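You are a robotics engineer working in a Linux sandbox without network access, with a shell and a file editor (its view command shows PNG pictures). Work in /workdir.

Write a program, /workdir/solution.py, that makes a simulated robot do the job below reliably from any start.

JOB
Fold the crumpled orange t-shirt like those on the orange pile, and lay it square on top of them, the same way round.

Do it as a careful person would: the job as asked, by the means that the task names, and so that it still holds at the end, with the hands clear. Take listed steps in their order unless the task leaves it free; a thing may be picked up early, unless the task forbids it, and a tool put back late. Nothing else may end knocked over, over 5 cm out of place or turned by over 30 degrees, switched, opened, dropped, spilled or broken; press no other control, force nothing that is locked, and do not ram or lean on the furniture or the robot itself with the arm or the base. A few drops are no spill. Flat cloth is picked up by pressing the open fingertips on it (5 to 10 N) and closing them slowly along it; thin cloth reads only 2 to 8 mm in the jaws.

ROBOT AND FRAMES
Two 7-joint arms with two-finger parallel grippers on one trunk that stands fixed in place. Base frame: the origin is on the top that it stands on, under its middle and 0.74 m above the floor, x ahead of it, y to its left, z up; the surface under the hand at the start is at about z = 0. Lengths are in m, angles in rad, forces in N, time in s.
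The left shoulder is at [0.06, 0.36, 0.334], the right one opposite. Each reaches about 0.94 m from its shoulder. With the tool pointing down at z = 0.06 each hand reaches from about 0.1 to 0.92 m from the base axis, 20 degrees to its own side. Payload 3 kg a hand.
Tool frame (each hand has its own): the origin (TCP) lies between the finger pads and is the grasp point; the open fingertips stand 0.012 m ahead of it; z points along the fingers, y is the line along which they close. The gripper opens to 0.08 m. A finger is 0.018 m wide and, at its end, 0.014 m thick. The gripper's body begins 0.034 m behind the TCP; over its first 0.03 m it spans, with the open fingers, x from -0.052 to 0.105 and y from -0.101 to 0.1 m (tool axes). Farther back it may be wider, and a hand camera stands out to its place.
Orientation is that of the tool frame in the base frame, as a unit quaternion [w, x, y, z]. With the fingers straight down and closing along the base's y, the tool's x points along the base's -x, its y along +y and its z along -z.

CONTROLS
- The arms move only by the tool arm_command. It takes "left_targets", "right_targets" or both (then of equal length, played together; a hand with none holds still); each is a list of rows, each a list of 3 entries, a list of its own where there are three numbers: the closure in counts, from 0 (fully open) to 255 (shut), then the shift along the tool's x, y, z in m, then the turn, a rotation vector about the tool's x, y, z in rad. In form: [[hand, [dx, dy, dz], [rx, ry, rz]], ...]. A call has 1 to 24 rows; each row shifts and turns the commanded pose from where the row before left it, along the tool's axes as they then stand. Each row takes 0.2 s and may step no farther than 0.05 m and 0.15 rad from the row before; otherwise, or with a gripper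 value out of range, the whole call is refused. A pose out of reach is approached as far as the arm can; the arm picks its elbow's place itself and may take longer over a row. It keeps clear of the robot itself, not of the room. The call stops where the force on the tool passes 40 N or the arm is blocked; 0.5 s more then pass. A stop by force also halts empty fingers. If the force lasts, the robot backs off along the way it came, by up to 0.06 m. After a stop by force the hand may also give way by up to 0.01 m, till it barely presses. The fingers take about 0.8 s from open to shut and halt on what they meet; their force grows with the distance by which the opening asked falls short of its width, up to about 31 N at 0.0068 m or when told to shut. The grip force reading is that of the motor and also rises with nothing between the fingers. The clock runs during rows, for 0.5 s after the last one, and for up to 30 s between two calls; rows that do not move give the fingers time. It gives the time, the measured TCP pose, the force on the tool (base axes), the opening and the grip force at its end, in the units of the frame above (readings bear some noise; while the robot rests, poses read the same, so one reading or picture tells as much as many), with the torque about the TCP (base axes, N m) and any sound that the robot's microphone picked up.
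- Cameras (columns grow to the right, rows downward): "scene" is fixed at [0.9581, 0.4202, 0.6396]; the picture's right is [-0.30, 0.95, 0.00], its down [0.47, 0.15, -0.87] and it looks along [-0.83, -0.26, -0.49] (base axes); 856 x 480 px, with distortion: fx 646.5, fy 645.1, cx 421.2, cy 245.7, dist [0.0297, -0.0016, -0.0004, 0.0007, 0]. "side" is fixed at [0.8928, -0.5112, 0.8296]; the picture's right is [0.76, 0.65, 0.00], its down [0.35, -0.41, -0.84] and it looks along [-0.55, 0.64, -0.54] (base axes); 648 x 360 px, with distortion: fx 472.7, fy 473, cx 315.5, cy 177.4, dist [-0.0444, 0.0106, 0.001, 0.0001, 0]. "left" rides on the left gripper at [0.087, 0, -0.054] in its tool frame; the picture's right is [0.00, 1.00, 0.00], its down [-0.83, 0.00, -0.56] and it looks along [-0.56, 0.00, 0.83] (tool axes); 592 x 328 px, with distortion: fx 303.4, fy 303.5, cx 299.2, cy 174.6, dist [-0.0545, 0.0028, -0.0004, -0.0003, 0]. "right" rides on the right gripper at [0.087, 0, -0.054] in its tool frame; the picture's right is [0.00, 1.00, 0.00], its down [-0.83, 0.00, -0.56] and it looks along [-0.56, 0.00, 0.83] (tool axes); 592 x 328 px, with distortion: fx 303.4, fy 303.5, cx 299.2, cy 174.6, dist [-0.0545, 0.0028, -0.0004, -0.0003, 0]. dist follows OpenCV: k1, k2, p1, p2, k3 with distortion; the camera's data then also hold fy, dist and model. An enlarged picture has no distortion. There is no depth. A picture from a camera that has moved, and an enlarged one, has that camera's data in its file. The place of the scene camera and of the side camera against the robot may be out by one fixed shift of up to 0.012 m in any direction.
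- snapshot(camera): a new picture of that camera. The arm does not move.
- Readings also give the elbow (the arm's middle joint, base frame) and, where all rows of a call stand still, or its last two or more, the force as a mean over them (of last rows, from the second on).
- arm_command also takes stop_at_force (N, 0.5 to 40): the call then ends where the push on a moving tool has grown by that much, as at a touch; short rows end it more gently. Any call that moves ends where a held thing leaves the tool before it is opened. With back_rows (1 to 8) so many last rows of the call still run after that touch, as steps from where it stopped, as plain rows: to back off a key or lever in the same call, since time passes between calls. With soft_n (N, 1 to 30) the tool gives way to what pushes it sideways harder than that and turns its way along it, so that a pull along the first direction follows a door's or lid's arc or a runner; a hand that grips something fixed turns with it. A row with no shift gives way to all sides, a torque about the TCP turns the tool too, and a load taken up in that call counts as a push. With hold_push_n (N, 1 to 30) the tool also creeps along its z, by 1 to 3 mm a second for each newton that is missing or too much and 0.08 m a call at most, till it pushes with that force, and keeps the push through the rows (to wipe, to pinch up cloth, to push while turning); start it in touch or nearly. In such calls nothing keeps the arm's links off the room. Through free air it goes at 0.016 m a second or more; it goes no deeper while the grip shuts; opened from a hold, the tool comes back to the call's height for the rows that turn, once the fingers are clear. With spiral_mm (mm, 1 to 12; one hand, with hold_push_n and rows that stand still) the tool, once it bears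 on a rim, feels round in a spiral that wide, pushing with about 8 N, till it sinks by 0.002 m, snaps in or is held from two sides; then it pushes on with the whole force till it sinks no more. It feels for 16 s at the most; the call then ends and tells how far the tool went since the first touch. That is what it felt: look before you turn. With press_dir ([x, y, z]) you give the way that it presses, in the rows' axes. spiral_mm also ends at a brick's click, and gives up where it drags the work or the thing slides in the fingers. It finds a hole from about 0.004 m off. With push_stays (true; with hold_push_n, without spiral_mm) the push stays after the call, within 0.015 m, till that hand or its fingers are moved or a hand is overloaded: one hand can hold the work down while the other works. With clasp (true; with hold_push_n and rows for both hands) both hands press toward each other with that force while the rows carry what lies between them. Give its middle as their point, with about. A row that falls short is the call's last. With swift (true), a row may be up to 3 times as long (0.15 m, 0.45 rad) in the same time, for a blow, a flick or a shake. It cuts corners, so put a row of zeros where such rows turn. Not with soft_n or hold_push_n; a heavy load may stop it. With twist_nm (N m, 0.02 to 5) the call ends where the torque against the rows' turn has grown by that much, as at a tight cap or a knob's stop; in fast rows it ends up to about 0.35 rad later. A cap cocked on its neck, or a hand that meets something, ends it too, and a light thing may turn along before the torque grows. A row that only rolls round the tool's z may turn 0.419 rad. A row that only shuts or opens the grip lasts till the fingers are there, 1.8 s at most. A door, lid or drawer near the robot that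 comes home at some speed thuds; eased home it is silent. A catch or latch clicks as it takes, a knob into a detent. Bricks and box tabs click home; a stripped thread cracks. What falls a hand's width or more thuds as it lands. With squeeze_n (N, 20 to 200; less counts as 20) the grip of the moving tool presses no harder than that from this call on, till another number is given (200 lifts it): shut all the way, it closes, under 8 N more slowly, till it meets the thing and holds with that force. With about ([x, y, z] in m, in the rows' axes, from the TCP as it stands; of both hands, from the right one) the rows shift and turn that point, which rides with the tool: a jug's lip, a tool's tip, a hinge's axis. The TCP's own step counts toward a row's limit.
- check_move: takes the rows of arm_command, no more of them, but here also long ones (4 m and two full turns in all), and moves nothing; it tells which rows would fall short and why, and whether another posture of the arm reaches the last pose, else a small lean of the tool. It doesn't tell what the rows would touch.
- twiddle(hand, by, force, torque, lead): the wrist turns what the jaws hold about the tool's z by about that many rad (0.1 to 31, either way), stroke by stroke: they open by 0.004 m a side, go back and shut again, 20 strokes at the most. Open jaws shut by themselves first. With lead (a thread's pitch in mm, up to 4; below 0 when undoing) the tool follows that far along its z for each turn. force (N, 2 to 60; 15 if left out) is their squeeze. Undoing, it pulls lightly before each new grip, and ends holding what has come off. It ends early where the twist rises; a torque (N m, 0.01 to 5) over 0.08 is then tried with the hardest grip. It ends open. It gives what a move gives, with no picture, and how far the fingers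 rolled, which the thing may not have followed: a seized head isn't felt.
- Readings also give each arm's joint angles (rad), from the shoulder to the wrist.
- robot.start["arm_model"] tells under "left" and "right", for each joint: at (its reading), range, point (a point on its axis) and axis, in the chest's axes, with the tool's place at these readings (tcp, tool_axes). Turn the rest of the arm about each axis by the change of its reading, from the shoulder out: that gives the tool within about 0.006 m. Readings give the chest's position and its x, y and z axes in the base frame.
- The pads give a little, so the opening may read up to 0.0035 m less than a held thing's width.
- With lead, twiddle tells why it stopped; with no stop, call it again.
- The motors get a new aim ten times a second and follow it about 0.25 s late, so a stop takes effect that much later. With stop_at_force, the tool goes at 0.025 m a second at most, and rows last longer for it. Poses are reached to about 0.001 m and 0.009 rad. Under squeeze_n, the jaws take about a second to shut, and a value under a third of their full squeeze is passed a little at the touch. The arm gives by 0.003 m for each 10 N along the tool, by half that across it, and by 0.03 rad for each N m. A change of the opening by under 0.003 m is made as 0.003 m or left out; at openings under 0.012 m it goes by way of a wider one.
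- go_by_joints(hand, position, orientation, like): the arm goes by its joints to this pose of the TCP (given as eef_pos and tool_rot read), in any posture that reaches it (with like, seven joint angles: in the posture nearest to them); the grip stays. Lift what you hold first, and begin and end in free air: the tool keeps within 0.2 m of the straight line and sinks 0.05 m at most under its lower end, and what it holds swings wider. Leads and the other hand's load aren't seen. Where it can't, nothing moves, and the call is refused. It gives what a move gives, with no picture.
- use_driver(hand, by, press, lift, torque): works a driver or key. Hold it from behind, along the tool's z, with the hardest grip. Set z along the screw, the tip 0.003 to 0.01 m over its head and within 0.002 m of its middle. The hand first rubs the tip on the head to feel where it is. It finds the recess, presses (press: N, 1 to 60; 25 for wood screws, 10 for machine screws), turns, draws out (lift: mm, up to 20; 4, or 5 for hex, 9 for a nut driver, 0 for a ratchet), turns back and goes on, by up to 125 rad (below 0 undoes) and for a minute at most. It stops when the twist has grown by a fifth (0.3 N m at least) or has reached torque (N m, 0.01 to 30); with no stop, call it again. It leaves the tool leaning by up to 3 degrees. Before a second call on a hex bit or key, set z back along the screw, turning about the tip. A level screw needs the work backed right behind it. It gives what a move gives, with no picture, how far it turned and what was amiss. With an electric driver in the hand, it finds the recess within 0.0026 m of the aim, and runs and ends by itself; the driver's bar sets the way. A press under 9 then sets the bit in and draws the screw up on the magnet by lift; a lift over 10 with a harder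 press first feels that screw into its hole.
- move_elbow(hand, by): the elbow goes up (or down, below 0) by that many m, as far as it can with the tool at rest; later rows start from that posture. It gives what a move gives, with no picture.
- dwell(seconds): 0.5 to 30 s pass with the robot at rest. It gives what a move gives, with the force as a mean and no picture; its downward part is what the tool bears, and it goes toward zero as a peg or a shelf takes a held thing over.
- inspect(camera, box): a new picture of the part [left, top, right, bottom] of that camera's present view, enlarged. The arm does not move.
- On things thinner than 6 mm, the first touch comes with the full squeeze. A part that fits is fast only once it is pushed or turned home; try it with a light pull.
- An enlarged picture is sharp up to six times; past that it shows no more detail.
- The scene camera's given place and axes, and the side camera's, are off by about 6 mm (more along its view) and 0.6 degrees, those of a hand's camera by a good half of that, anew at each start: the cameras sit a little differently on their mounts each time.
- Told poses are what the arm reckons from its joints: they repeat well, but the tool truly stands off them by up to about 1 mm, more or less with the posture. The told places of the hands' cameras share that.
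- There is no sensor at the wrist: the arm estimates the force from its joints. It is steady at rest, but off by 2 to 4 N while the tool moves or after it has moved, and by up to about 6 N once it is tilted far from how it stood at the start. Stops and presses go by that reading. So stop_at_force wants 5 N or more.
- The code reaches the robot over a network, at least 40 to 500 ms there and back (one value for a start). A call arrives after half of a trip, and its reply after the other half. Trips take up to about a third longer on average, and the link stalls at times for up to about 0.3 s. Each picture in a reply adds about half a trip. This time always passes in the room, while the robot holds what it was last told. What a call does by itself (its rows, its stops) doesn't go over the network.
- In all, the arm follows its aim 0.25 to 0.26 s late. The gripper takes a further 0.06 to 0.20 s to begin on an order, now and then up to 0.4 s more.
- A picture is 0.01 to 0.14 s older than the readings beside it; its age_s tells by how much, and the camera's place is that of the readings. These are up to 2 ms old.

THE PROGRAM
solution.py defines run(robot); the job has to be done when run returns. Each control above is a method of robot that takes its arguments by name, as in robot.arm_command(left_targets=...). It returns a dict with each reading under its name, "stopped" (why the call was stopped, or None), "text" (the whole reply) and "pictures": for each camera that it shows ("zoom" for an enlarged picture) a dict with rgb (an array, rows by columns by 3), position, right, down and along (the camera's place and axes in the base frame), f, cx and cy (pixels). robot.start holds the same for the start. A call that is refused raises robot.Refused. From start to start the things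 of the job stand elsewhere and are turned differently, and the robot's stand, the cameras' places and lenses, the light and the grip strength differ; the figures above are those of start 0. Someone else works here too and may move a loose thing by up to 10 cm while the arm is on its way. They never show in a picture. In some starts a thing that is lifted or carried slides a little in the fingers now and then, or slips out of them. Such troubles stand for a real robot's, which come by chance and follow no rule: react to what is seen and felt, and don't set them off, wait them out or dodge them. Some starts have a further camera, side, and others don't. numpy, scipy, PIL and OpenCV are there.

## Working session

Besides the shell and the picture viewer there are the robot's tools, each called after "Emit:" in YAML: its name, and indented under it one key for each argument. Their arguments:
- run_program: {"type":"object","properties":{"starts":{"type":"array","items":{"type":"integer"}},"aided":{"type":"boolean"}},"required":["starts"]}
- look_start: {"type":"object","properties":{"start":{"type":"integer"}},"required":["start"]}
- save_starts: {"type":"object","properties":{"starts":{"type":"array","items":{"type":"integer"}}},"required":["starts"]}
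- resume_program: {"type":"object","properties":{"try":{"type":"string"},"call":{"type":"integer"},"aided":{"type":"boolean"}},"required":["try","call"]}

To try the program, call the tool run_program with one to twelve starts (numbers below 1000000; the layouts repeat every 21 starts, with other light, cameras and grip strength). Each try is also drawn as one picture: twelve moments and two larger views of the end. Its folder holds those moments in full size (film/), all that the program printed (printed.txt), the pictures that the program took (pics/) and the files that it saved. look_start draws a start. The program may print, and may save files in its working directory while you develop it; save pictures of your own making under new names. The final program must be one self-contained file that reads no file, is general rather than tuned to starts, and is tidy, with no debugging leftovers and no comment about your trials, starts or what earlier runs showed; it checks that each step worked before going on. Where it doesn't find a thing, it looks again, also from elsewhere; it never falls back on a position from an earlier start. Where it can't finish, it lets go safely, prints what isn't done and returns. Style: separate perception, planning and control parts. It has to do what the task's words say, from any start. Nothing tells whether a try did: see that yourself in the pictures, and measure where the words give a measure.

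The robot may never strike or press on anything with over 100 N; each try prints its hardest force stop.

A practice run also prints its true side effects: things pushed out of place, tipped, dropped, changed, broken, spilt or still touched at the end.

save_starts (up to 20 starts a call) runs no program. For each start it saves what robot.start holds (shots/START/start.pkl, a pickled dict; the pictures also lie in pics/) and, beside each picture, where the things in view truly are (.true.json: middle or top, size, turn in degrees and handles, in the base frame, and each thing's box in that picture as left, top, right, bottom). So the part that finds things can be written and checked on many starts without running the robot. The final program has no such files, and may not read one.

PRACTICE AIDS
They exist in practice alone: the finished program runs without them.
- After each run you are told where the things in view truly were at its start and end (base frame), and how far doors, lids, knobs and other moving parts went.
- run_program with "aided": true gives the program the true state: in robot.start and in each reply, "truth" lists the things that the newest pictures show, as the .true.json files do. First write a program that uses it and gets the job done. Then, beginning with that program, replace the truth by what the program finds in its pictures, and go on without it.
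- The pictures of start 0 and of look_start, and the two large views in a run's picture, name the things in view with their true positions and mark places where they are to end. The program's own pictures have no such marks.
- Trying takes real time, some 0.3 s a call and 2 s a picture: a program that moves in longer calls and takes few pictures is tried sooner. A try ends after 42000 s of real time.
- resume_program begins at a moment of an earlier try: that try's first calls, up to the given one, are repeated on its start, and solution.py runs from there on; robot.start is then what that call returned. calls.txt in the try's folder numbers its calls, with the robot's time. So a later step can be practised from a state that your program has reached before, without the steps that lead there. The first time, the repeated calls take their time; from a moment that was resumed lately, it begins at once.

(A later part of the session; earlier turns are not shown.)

```bash
cd /workdir; cat src/b_percept.py; cat dev/debug.py
```

```text
# ======================================================================== perception

CELL = 0.002
TABLE_ORIGIN = np.array([0.07, -0.75])
TABLE_CELLS = np.moveaxis(np.indices((400, 790)), 0, -1) * CELL + TABLE_ORIGIN
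CLOTH_HEIGHT = 0.005
PILE_HEIGHT = 0.04


def signed_distance(mask):
    """Distance of each cell from the mask's edge in m, below zero inside."""
    mask = mask.astype(np.uint8)
    inside, outside = (cv2.distanceTransform(m, cv2.DIST_L2, 5) for m in (mask, 1 - mask))
    return (np.minimum(outside, 1e3) - np.minimum(inside, 1e3) + mask - 0.5) * CELL


def pieces(mask, least):
    """The connected parts of a mask with at least so many square metres, largest first."""
    labels, _ = ndimage.label(mask)
    areas = np.bincount(labels.ravel())[1:] * CELL ** 2
    return [labels == 1 + index for index in np.argsort(-areas) if areas[index] >= least]


class Region:
    """A connected area of a level plane, given as a mask of cells."""

    def __init__(self, mask, origin=TABLE_ORIGIN):
        self.mask, self.origin = mask, origin
        self.points = np.argwhere(mask) * CELL + origin
        self.area = len(self.points) * CELL ** 2
        self.centre = self.points.mean(0)
        contours = cv2.findContours(mask.astype(np.uint8), cv2.RETR_EXTERNAL, cv2.CHAIN_APPROX_NONE)[0]
        self.outline = max(contours, key=len)[:, 0, ::-1] * CELL + origin
        self._distance = signed_distance(mask)

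    def distance(self, points):
        cells = np.moveaxis((np.asarray(points) - self.origin) / CELL, -1, 0)
        flat = ndimage.map_coordinates(self._distance, cells.reshape(2, -1), order=1, mode='nearest')
        return flat.reshape(cells.shape[1:])

    def samples(self, count):
        return self.outline[np.linspace(0, len(self.outline), count, endpoint=False).astype(int)]

    def inward(self, point, radius=0.04):
        """The way into the area from a point of its outline."""
        near = self.points[np.linalg.norm(self.points - point, axis=1) < radius]
        return unit(near.mean(0) - point)

    def reach(self, point, way, band):
        """How far the area reaches from a point along a way, as a mean over a band so wide to either side."""
        along, across = turned(self.points - point, -heading(way)).T
        lanes = [abs(across - lane) < CELL for lane in np.linspace(-band, band, 7)]
        return np.median([along[lane].max(initial=0.0) for lane in lanes])

    def bluntness(self):
        """For each point of the outline: 1 on a straight edge, 0.5 at a square corner."""
        size = round(0.025 / CELL)
        disc = cv2.getStructuringElement(cv2.MORPH_ELLIPSE, (2 * size + 1, 2 * size + 1))
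        filled = cv2.filter2D(self.mask.astype(np.float32), -1, disc / disc.sum())
        return 2 * filled[tuple(np.round((self.outline - self.origin) / CELL).astype(int).T)]

    def corner_near(self, point, spread):
        """The corner of the outline that best matches an expected one, and its bluntness."""
        best = np.argmin(self.bluntness + 0.2 * (np.linalg.norm(self.outline - point, axis=1) / spread) ** 2)
        return self.outline[best], self.bluntness[best]

    def tip(self, way):
        """A sharp corner far along a way, and a merit for being both."""
        merits = (self.outline - self.centre) @ way - 0.12 * self.bluntness
        return self.outline[merits.argmax()], merits.max()


def pattern_region(corners):
    half = np.array(list(corners))
    origin = np.array([-0.6, -0.4])
    polygon = (np.vstack([half, half[::-1] * [-1, 1]]) - origin) / CELL
    mask = np.zeros((600, 640), np.uint8)
    cv2.fillPoly(mask, [np.round(polygon[:, ::-1]).astype(np.int32)], 1)
    return Region(mask > 0, origin)


SHIRT, TRUNK = pattern_region(PATTERN.values()), pattern_region(TRUNK_PATTERN)


def project(picture, points):
    """Pixels of points of the base frame; those behind or far beside the camera lie outside."""
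    offset = points - picture['position']
    depth = np.maximum(offset @ picture['along'], 1e-6)
    plane = np.stack([offset @ picture['right'], offset @ picture['down']], -1) / depth[..., None]
    radius2 = (plane ** 2).sum(-1, keepdims=True)
    k1, k2 = picture['dist'][:2]
    pixels = picture['f'] * plane * (1 + k1 * radius2 + k2 * radius2 ** 2) + [picture['cx'], picture['cy']]
    return np.where(radius2 < 2.0, pixels, -1e3).astype(np.float32)


def classify(picture):
    """Masks of a hand camera's picture: orange, the print's teal, the table's grey, and clear of the fingers."""
    rgb = cv2.GaussianBlur(picture['rgb'], (0, 0), 0.7) + 2.0
    paleness = rgb.min(-1) * (rgb.min(-1) > 0.6 * rgb.max(-1))
    rgb /= np.median(rgb[paleness >= 0.7 * np.quantile(paleness, 0.9)], axis=0)
    red, green, blue = np.moveaxis(rgb, -1, 0)
    orange = (red > 1.42 * green) & (red > 1.9 * blue) & (green > 1.3 * blue) & (red > 0.22)
    teal = (blue > 1.2 * red) & (green > 1.15 * red) & (abs(blue / green - 1.08) < 0.16) & (green > 0.2)
    grey = (rgb.min(-1) > 0.85 * rgb.max(-1)) & (green > 0.4)
    rows, columns = np.indices(orange.shape)
    fingers = ((rows - picture['cy'] > 0.30 * picture['f'])
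               & (abs(columns - picture['cx']) > 0.26 * picture['f']))
    return np.dstack([orange, teal, grey, ~fingers]).astype(np.float32)


class View:
    """What the hand cameras see of the table, drawn onto level planes."""
    ORANGE, TEAL, GREY, CLEAR = range(4)

    def __init__(self, pictures):
        self.cameras = [(picture, classify(picture)) for picture in pictures]

    def plane(self, height, colours):
        """Masks of some colours at a height. An edge lies midway between the cameras' edges."""
        points = np.dstack([TABLE_CELLS, np.full(TABLE_CELLS.shape[:2], height)])
        votes = 0.0
        for picture, masks in self.cameras:
            drawn = cv2.remap(masks, project(picture, points), None, cv2.INTER_LINEAR) > 0.5
            trust = np.clip(-signed_distance(drawn[..., self.CLEAR]), 0, 0.03)
            votes += trust * np.clip([signed_distance(drawn[..., colour]) for colour in colours], -0.015, 0.015)
        return votes < 0

    def table(self):
        top = self.plane(0.0, (self.ORANGE, self.GREY)).any(0)
        top = ndimage.binary_opening(ndimage.binary_closing(top, iterations=4), iterations=8)
        return Region(ndimage.binary_fill_holes(pieces(top, least=0)[0]))

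    def garments(self, height):
        """The orange things at a height, largest first, each with the teal points of its print."""
        orange, teal = self.plane(height, (self.ORANGE, self.TEAL))
        found = []
        for mask in pieces(ndimage.binary_opening(orange), least=0.006):
            hull = cv2.convexHull(np.argwhere(mask)[:, ::-1].astype(np.int32))
            inside = cv2.fillConvexPoly(np.zeros(mask.shape, np.uint8), hull, 1) > 0
            printed = ndimage.binary_opening(teal & inside)
            mask = ndimage.binary_fill_holes(mask | inside & (signed_distance(printed) < 0.03))
            found.append((Region(mask), TABLE_CELLS[printed & (printed.sum() * CELL ** 2 > 0.0003)]))
        return found


@dataclass
class Box:
    """A rectangle of the plane: its middle, the heading of its length, its length and width."""
    centre: np.ndarray
    angle: float
    size: np.ndarray

    @classmethod
    def around(cls, points, angle, trim=0.0):
        """The rectangle at a heading round points; trim is the share that may stick out at each edge."""
        low, high = np.quantile(turned(points, -angle), [trim, 1 - trim], axis=0)
        return cls(turned((low + high) / 2, angle), angle, (high - low) / (1 - 2 * trim))

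    def point(self, along, across):
        return self.centre + turned(np.array([along, across]), self.angle)

    def distance(self, points):
        excess = abs(turned(points - self.centre, -self.angle)) - self.size / 2
        return np.linalg.norm(np.maximum(excess, 0), axis=-1) + np.minimum(excess.max(-1), 0)


def square_heading(points, near):
    """The heading, within 45 degrees of a given one, of the smallest rectangle round points."""
    angle = np.radians(cv2.minAreaRect(points.astype(np.float32))[2])
    return near + wrapped(4 * (angle - near)) / 4


def lumps(region, radius=0.075):
    """A region, and then those of its parts that hang together only by narrow necks."""
    yield region
    for core in pieces(signed_distance(region.mask) < -radius, least=0):
        yield Region(region.mask & (signed_distance(core) < radius + 2 * CELL))


def find_pile(view):
    """The pile's top, headed from the collar to the fold, and the middle of its print; or None."""
    footprint = np.any([region.mask for region, _ in view.garments(CLOTH_HEIGHT)], axis=0)
    for whole, prints in view.garments(PILE_HEIGHT):
        for region in lumps(whole):
            points, teal = TABLE_CELLS[region.mask & footprint], prints[region.distance(prints) < 0.01]
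            if len(teal) * CELL ** 2 < 0.001 or len(points) * CELL ** 2 < 0.03:
                continue
            box = Box.around(points, square_heading(points, heading(teal.mean(0) - points.mean(0))))
            if (abs(box.size - [LENGTH / 2, 0.21]) < 0.04).all() and region.area > 0.8 * box.size.prod():
                return box, teal.mean(0)
    return None


def misplacement(view, pile, pile_print):
    """How far a shirt on the pile sticks out over an edge, and how far its print is off the pile's."""
    for region, teal in view.garments(PILE_HEIGHT + 0.015):
        if region.distance(pile.centre) < 0 and len(teal) * CELL ** 2 > 0.4 * PRINT_AREA:
            box = Box.around(region.points, pile.angle, trim=0.002)
            overhang = abs(turned(box.centre - pile.centre, -pile.angle)) + (box.size - pile.size) / 2
            return overhang.max(), abs(turned(teal.mean(0) - pile_print, -pile.angle)).max()
    return np.inf, np.inf


def find_shirt(view, pile):
    """The cloth that lies beside the pile and the teal points of its print; or None."""
    beside = pile.distance(TABLE_CELLS) > 0.03
    found = []
    for region, teal in view.garments(CLOTH_HEIGHT):
        if pile.distance(region.points).min() > 0:
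            found.append((region, teal))
        else:
            found += [(Region(mask), teal[pile.distance(teal) > 0.03])
                      for mask in pieces(region.mask & beside, least=0.004)]
    return max(found, key=lambda item: item[0].area, default=None)


def find_collar(region, up, near):
    """The point midway between the two tips of the collar, which lie farthest up, around a line through near."""
    along, across = turned(region.outline - near, -heading(up)).T
    middles = np.arange(-0.05, 0.05, CELL)
    tips = [np.max(along - 3 * abs(across - middles[:, None] - side * NECK_WIDTH / 2), axis=1) for side in (-1, 1)]
    height = ndimage.gaussian_filter1d(np.mean(tips, axis=0), 1.5)
    return near + turned(np.array([np.mean(tips, axis=0).max(), middles[height.argmax()]]), heading(up))


def unpack(lie):
    """A lie is the pattern's pose (x, y, turn), the line along which a part is turned over (angle,
    offset), and how that part lies off its mirror image (loss into the crease, slip along it, twist).
    """
    x, y, turn, angle, offset, loss, slip, twist = np.moveaxis(lie[..., None], -2, 0)
    normal = direction(angle)
    pivot = SHIRT.centre + normal * (offset - normal @ SHIRT.centre)[..., None]
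    return np.stack([x, y], -1), turn, angle, pivot, np.stack([loss, slip], -1), twist


def creased(lie, points):
    """Where points of the pattern lie on the table."""
    origin, turn, angle, pivot, shift, twist = unpack(lie)
    lower = turned(points - pivot, -angle)
    upper = np.minimum(turned(lower - shift, twist) * [-1, 1], [0, np.inf])
    return origin + turned(pivot + turned(np.where(lower[..., :1] > 0, upper, lower), angle), turn)


def layers(lie, points):
    """The points of the pattern's plane in both layers at points of the table, and how far past the crease."""
    origin, turn, angle, pivot, shift, twist = unpack(lie)
    lower = turned(points - origin, -turn)
    local = turned(lower - pivot, -angle)
    return lower, pivot + turned(turned(local * [-1, 1], -twist) + shift, angle), local[..., 0]


def outline_errors(lie, region, shown, count=110):
    """How far the seen outline is outside the pattern or inside the part of it that has to show,
    and how far that part sticks out of the seen outline.
    """
    lower, upper, beyond = layers(lie, region.samples(count))
    outer, inner = (np.maximum(np.minimum(part.distance(lower), part.distance(upper)), beyond)
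                    for part in (SHIRT, shown))
    missing = region.distance(creased(lie, shown.samples(count)))
    return np.concatenate([np.maximum(outer, 0) + np.minimum(inner, 0), np.maximum(missing, 0)], -1)


def fit_lie(region, teal, creases, shown):
    """The lie that best explains an outline and its print, from creases given as (angle, offset),
    and its mean error.
    """
    def residuals(lie):
        errors = outline_errors(lie, region, shown) / 0.006
        parts = [errors / (1 + errors ** 2) ** 0.25, (lie[..., 5:] - [0.03, 0, 0]) / [0.03, 0.02, 0.08],
                 np.minimum(lie[..., 5:6], 0) / 0.002]
        if len(teal):
            off = np.linalg.norm(creased(lie, PRINT_CENTRE[None]) - teal.mean(0), axis=-1)
            parts.append(np.maximum(off - leeway, 0) / 0.005)
        return np.concatenate(parts, -1)

    leeway = 0.015 + PRINT_RADIUS * max(1 - len(teal) * CELL ** 2 / PRINT_AREA, 0)
    starts = np.array([(0, 0, turn, *crease, 0.04, 0, 0) for crease in creases
                       for turn in np.arange(24) * np.pi / 12])
    starts[:, :2] = region.samples(60).mean(0) - creased(starts, SHIRT.samples(60)).mean(1)
    starts = starts[np.argsort((residuals(starts) ** 2).sum(-1))[:64]]
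    lies, costs = minimise(residuals, starts, np.array([1, 1, 4, 4, 1, 1, 1, 4]) * 1e-3, rounds=16)
    best = lies[costs.argmin()]
    return best, abs(outline_errors(best, region, shown)).mean()


@dataclass
class Corner:
    """A corner of the shirt: where it is, the way into the cloth, and the doubt (0 and up) that it can be taken."""
    point: np.ndarray
    inward: np.ndarray
    doubt: float


class Shirt:
    """The shirt as it lies: its pattern fitted to its outline, open or with one crease."""
    NO_CREASE = [(0.0, 1.0)]
    CREASES = [(angle, SHIRT.centre @ direction(angle) + offset)
               for angle in np.linspace(0, np.pi, 13) for offset in np.arange(-0.18, 0.2, 0.04)]

    def __init__(self, region, teal):
        self.region = region
        self.lie, self.misfit = fit_lie(region, teal, self.NO_CREASE, TRUNK)
        self.open = self.misfit < 0.009
        if not self.open:
            self.lie, self.misfit = fit_lie(region, teal, self.CREASES, SHIRT)
        turned_over = PRINT_CENTRE @ direction(self.lie[3]) > self.lie[4] + self.lie[5] / 2
        self.left = 1 if (len(teal) > 0) != turned_over else -1     # the pattern's side on the wearer's left

    def point(self, across, up):
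        return creased(self.lie, np.array([[across, up]]))[0]

    @property
    def up(self):
        return unit(self.point(0, 0.1) - self.point(0, 0))

    def unevenness(self):
        """By how much the trunk is short of the pattern at its worst place."""
        return self.region.distance(creased(self.lie, TRUNK.samples(200))).max()

    def _mixed(self, points):
        """Whether two distant parts of the pattern lie on each other at or next to these points."""
        lower, upper, _ = layers(self.lie, points)
        return ((np.maximum(SHIRT.distance(lower), SHIRT.distance(upper)) < 0.005)
                & (np.linalg.norm(lower - upper, axis=-1) > 0.15))

    def corner(self, name, sign):
        expected = self.point(*(np.array(PATTERN[name]) * [sign, 1]))
        point, blunt = self.region.corner_near(expected, spread=0.035)
        inward = self.region.inward(point)
        under_fingers = point + turned(inward * 0.025, np.array([-0.5, 0.0, 0.5]))
        doubt = (np.linalg.norm(point - expected) / 0.035) ** 2 + (max(blunt - 0.55, 0) / 0.15) ** 2
        return Corner(point, inward, doubt + 8 * self._mixed(np.vstack([expected, under_fingers])).sum())


# ---- development only
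import time as _time, pickle as _pickle
_LOG = open('log.txt', 'w', buffering=1)
def log(*a): print(*a, file=_LOG)
def _r(v, n=3): return np.round(np.asarray(v, float), n).tolist()
def _wrap(cls, name, show=None):
    old = getattr(cls, name)
    def new(self, *a, **k):
        t = _time.process_time()
        if cls is Job: log('>>', name, 't=%.1f' % self.hands.state['clock'])
        out = old(self, *a, **k)
        if show: log('  ', name, show(self, out, a, k), 'cpu %.1f' % (_time.process_time() - t))
        return out
    setattr(cls, name, new)
def _sent(self, out, a, k):
    s = self.state; T = s.get('truth', []); T = T if isinstance(T, list) else T.get('things', [])
    t = [{k: v for k, v in t.items() if k in ('own_corners', 'neck', 'top_z')} for t in T if t['name'] == 'orange t-shirt']
    return '%d rows t=%.1f real=%.0f %s %s' % (len(a[0]), s['clock'], _time.time() - _T0, 'ok' if out else 'SHORT ' + str(s['stopped'])[:90], k) + ''.join(
        '\n        %s p=%s F=%s w=%.4f q=%s' % (h[0], _r(s[h + '_eef_pos']), _r(s[h + '_wrist_force'], 1), s[h + '_width'], _r(s[h + '_joint angles'], 1)) for h in SIDES if h in a[0][0]) + ('\n        %s' % t if t and _TRUTH else '')
_troubles = RouteFitter._troubles
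def _kept(self, poses):
    self.last = _troubles(self, poses); return self.last
RouteFitter._troubles = _kept
def _fit(self, out, a, k):
    tr = self.last[0]
    return '%s cost %.1f worst %s at leg %.1f' % ('ok' if out else 'NONE', self.route.cost, _r(tr.max(0), 1), self.times[tr.max(1).argmax()])
_T0 = _time.time(); _TRUTH = True; _LIMIT = 5400; _ONCE = True; _FILM = True
_wrap(Hands, '_send', _sent); _wrap(RouteFitter, 'fit', _fit)
_wrap(Hands, 'stretch', lambda s, o, a, k: 'short by %.3f' % o)
_wrap(Job, 'trail', lambda s, o, a, k: 'length %.3f tail %s' % (o[1], _r(o[0].point)))
_wrap(Shirt, '__init__', lambda s, o, a, k: 'area %.2f open %d misfit %.1f uneven %.0f left %d teal %.4f lie %s %s' % (s.region.area / SHIRT.area, s.open, s.misfit * 1e3, s.unevenness() * 1e3, s.left, len(a[1]) * CELL ** 2, _r(s.lie, 2), [(n[0], g, _r(c.point), _r(c.doubt, 1)) for n in ('hem', 'sleeve') for g in (1, -1) for c in [s.corner(n, g)]]))
_wrap(Job, 'survey', lambda s, o, a, k: 'area %.2f' % (o[0].area / SHIRT.area) if o else 'nothing')
_note = Job.note_pile
def _noted(s, *a):
    _note(s, *a); log('   pile %s %.1f %s print %s' % (_r(s.pile.centre), np.degrees(s.pile.angle), _r(s.pile.size), _r(s.pile_print)))
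Job.note_pile = _noted
for _n in ('untangle', 'lay_again', 'place', 'fetch'): _wrap(Job, _n)
_wrap(Job, 'tuck', lambda s, o, a, k: 'middle %s up %s' % (_r(a[1]), _r(a[2])))
_wrap(Job, 'tuck_sides', lambda s, o, a, k: 'strip %s %.1f %s out %.3f widths %s' % (_r(o[1].centre), np.degrees(o[1].angle), _r(o[1].size), o[1].distance(o[0].outline).max(),
      [[int(1e3 * o[0].reach(o[1].point(x, 0), direction(o[1].angle + g * np.pi / 2), 0.01)) for g in (-1, 1)] for x in (-.2, -.1, 0, .1, .18)]))
_wrap(Planner, 'spread', lambda s, o, a, k: '%s %s %s' % ({h: _r(p.point) for h, p in a[0].items()}, a[2].span, _r([a[3].start, a[3].end], 2)))
_wrap(Planner, 'onto_pile', lambda s, o, a, k: '%s %s' % ({h: _r(p.point) for h, p in a[0].items()}, _r(a[2:])))
_misplacement = misplacement
def misplacement(view, pile, pile_print):
    for region, teal in view.garments(PILE_HEIGHT + 0.015):
        if region.distance(pile.centre) < 0:
            p = turned(region.points - pile.centre, -pile.angle)
            log('   TOP edges out (near, right, far, left)', _r(np.r_[-p.min(0), p.max(0)] - np.tile(pile.size / 2, 2)), 'print', _r(teal.mean(0) - pile_print) if len(teal) else None, len(teal) * CELL ** 2)
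    return _misplacement(view, pile, pile_print)
_advance = Job.advance
def _limited(self):
    if _time.time() - _T0 > _LIMIT: raise SystemExit
    return _advance(self)
Job.advance = _limited
def zoom(robot, point, half=0.17):
    for camera in ('scene', 'side'):
        try:
            if camera not in _CAMS: _CAMS[camera] = robot.start.get('pictures', {}).get(camera) or robot.snapshot(camera=camera)['pictures'][camera]
            p = _CAMS[camera]; u, v = project(p, np.array(point, float)); s = p['f'] * half / np.linalg.norm(np.array(point) - p['position']); H, W = p['rgb'].shape[:2]
            robot.inspect(camera=camera, box=[int(max(u - s, 0)), int(max(v - s * .65, 0)), int(min(u + s, W - 1)), int(min(v + s * .65, H - 1))])
        except Exception as e: log('zoom failed', str(e)[:60])
_CAMS = {}
_check = Job.check_pile
def _checked(self):
    out = _check(self); log('   check', out)
    if _FILM: zoom(self.hands.robot, at(self.pile.centre, 0.05), 0.22)
    if out and _ONCE: print('check:', out); raise SystemExit
    return out
Job.check_pile = _checked
_run = run
def run(robot):
    try: _run(robot)
    except SystemExit: print('stopped early')
```

```bash
cd /workdir; ls local/flat/2; grep -v -E "fit ok|pile \[|>> survey|>> trail" local/flat/2/log.txt | tail -40 | cut -c1-220
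```

```text
end.pkl
film.png
log.txt
pics
printed.txt
warn.txt
        l p=[0.364, 0.2, 0.635] F=[1.9, -0.6, -0.4] w=0.0800 q=[0.2, -0.3, 0.2, 1.6, 0.2, 2.2, 0.4]
        r p=[0.363, -0.2, 0.635] F=[-1.1, -0.6, -1.0] w=0.0800 q=[-0.2, -0.3, 0.4, 1.6, 0.2, 2.2, 0.3]
        [{'own_corners': [[0.6439999938011169, -0.09600000083446503, 0.0010000000474974513], [0.6460000276565552, 0.0430000014603138, 0.0010000000474974513], [0.3199999928474426, -0.07699999958276749, 0.00600000005215406
   tuck middle [0.18, -0.05] up [-1.0, -0.003] cpu 6.6
   survey area 0.54 cpu 1.2
   tuck_sides strip [0.414, -0.02] -180.6 [0.453, 0.212] out 0.012 widths [[118, 111], [109, 106], [104, 103], [99, 102], [96, 101]] cpu 17.2
>> place t=38.7
   _send 4 rows t=41.4 real=20 ok {}
        l p=[0.427, 0.584, 0.498] F=[0.5, 1.7, -0.7] w=0.0800 q=[-0.1, -0.0, -0.3, 1.7, -0.3, 2.1, -0.5]
        r p=[0.363, -0.2, 0.64] F=[-1.6, -0.5, -1.6] w=0.0800 q=[0.5, -0.3, -0.1, 1.5, 0.1, 2.2, 0.5]
        [{'own_corners': [[0.6439999938011169, -0.09600000083446503, 0.0010000000474974513], [0.6460000276565552, 0.0430000014603138, 0.0010000000474974513], [0.3199999928474426, -0.07699999958276749, 0.00600000005215406
   onto_pile {'left': [0.414, 0.052], 'right': [0.412, -0.104]} [0.0, 0.19] cpu 0.0
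   _send 9 rows t=47.1 real=23 ok {}
        l p=[0.414, 0.052, 0.025] F=[1.9, 1.4, -0.4] w=0.0800 q=[0.3, 0.5, 0.4, 2.5, 0.1, 0.0, -1.1]
        r p=[0.412, -0.104, 0.025] F=[-0.9, -1.0, -2.0] w=0.0800 q=[0.9, 0.4, -0.2, 2.5, 1.6, 0.4, -2.4]
        [{'own_corners': [[0.6439999938011169, -0.09600000083446503, 0.0020000000949949026], [0.6460000276565552, 0.0430000014603138, 0.0010000000474974513], [0.3199999928474426, -0.07699999958276749, 0.00600000005215406
   _send 5 rows t=49.5 real=24 ok {'hold_push_n': 10}
        l p=[0.414, 0.049, 0.014] F=[2.9, 1.6, -0.4] w=0.0108 q=[0.3, 0.5, 0.3, 2.5, 0.1, 0.0, -1.1]
        r p=[0.412, -0.099, 0.015] F=[-1.6, -0.2, -2.0] w=0.0116 q=[0.9, 0.5, -0.2, 2.4, 1.7, 0.4, -2.5]
        [{'own_corners': [[0.6010000109672546, -0.09399999678134918, 0.0010000000474974513], [0.6010000109672546, 0.04899999871850014, 0.0020000000949949026], [0.36800000071525574, -0.07999999821186066, 0.007000000216066
   _send 9 rows t=52.0 real=26 ok {}
        l p=[0.414, 0.054, 0.321] F=[2.5, -1.4, -1.4] w=0.0108 q=[0.1, -0.3, 0.5, 2.4, 0.4, 0.9, -1.2]
        r p=[0.412, -0.107, 0.321] F=[-0.0, 1.4, -2.7] w=0.0116 q=[0.8, -0.4, -0.3, 2.6, 0.4, 0.8, -1.3]
        [{'own_corners': [[0.421999990940094, -0.12399999797344208, 0.13199999928474426], [0.4339999854564667, 0.028999999165534973, 0.12999999523162842], [0.4269999861717224, 0.009999999776482582, 0.19499999284744263], 
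   _send 24 rows t=57.4 real=29 ok {}
        l p=[0.245, 0.658, 0.302] F=[1.1, -2.0, -1.0] w=0.0108 q=[-0.4, -0.3, -0.4, 2.4, -0.4, 1.5, -2.4]
        r p=[0.218, 0.499, 0.303] F=[-3.2, 2.5, -2.2] w=0.0116 q=[1.2, 1.0, 0.2, 0.7, 0.6, 1.0, -0.4]
        [{'own_corners': [[0.21699999272823334, 0.5070000290870667, 0.10999999940395355], [0.24699999392032623, 0.6370000243186951, 0.10999999940395355], [0.24400000274181366, 0.6100000143051147, 0.17900000512599945], [0
   _send 10 rows t=60.0 real=31 ok {}
        l p=[0.468, 0.618, 0.084] F=[1.9, -2.3, -0.0] w=0.0108 q=[-0.3, 0.4, -0.2, 2.2, 0.1, 0.9, -2.3]
        r p=[0.44, 0.46, 0.084] F=[-1.0, 2.0, -3.4] w=0.0116 q=[1.1, 1.5, 0.2, 0.6, 0.6, 0.4, -0.9]
        [{'own_corners': [[0.30000001192092896, 0.43799999356269836, 0.024000000208616257], [0.3050000071525574, 0.6150000095367432, 0.04600000008940697], [0.3610000014305115, 0.5540000200271606, 0.04600000008940697], [0
   _send 21 rows t=65.3 real=35 ok {}
        l p=[0.427, 0.583, 0.496] F=[0.6, -0.1, 0.3] w=0.0800 q=[-0.0, -0.0, -0.4, 1.7, -0.3, 2.1, -0.5]
        r p=[0.363, -0.2, 0.636] F=[-0.2, -1.2, -0.6] w=0.0800 q=[1.2, -0.4, -0.6, 1.6, 0.0, 2.2, 0.7]
        [{'own_corners': [[0.3240000009536743, 0.40299999713897705, 0.0020000000949949026], [0.30300000309944153, 0.6159999966621399, 0.041999999433755875], [0.3700000047683716, 0.5360000133514404, 0.04600000008940697], 
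   TOP edges out (near, right, far, left) [-0.003, 0.079, 0.027, -0.003] print [0.021, -0.039] 0.0038399999999999997
   check on the pile it sticks out by 0.075 m and its print is off by 0.040 m
zoom failed 'scene'
zoom failed 'side'
```

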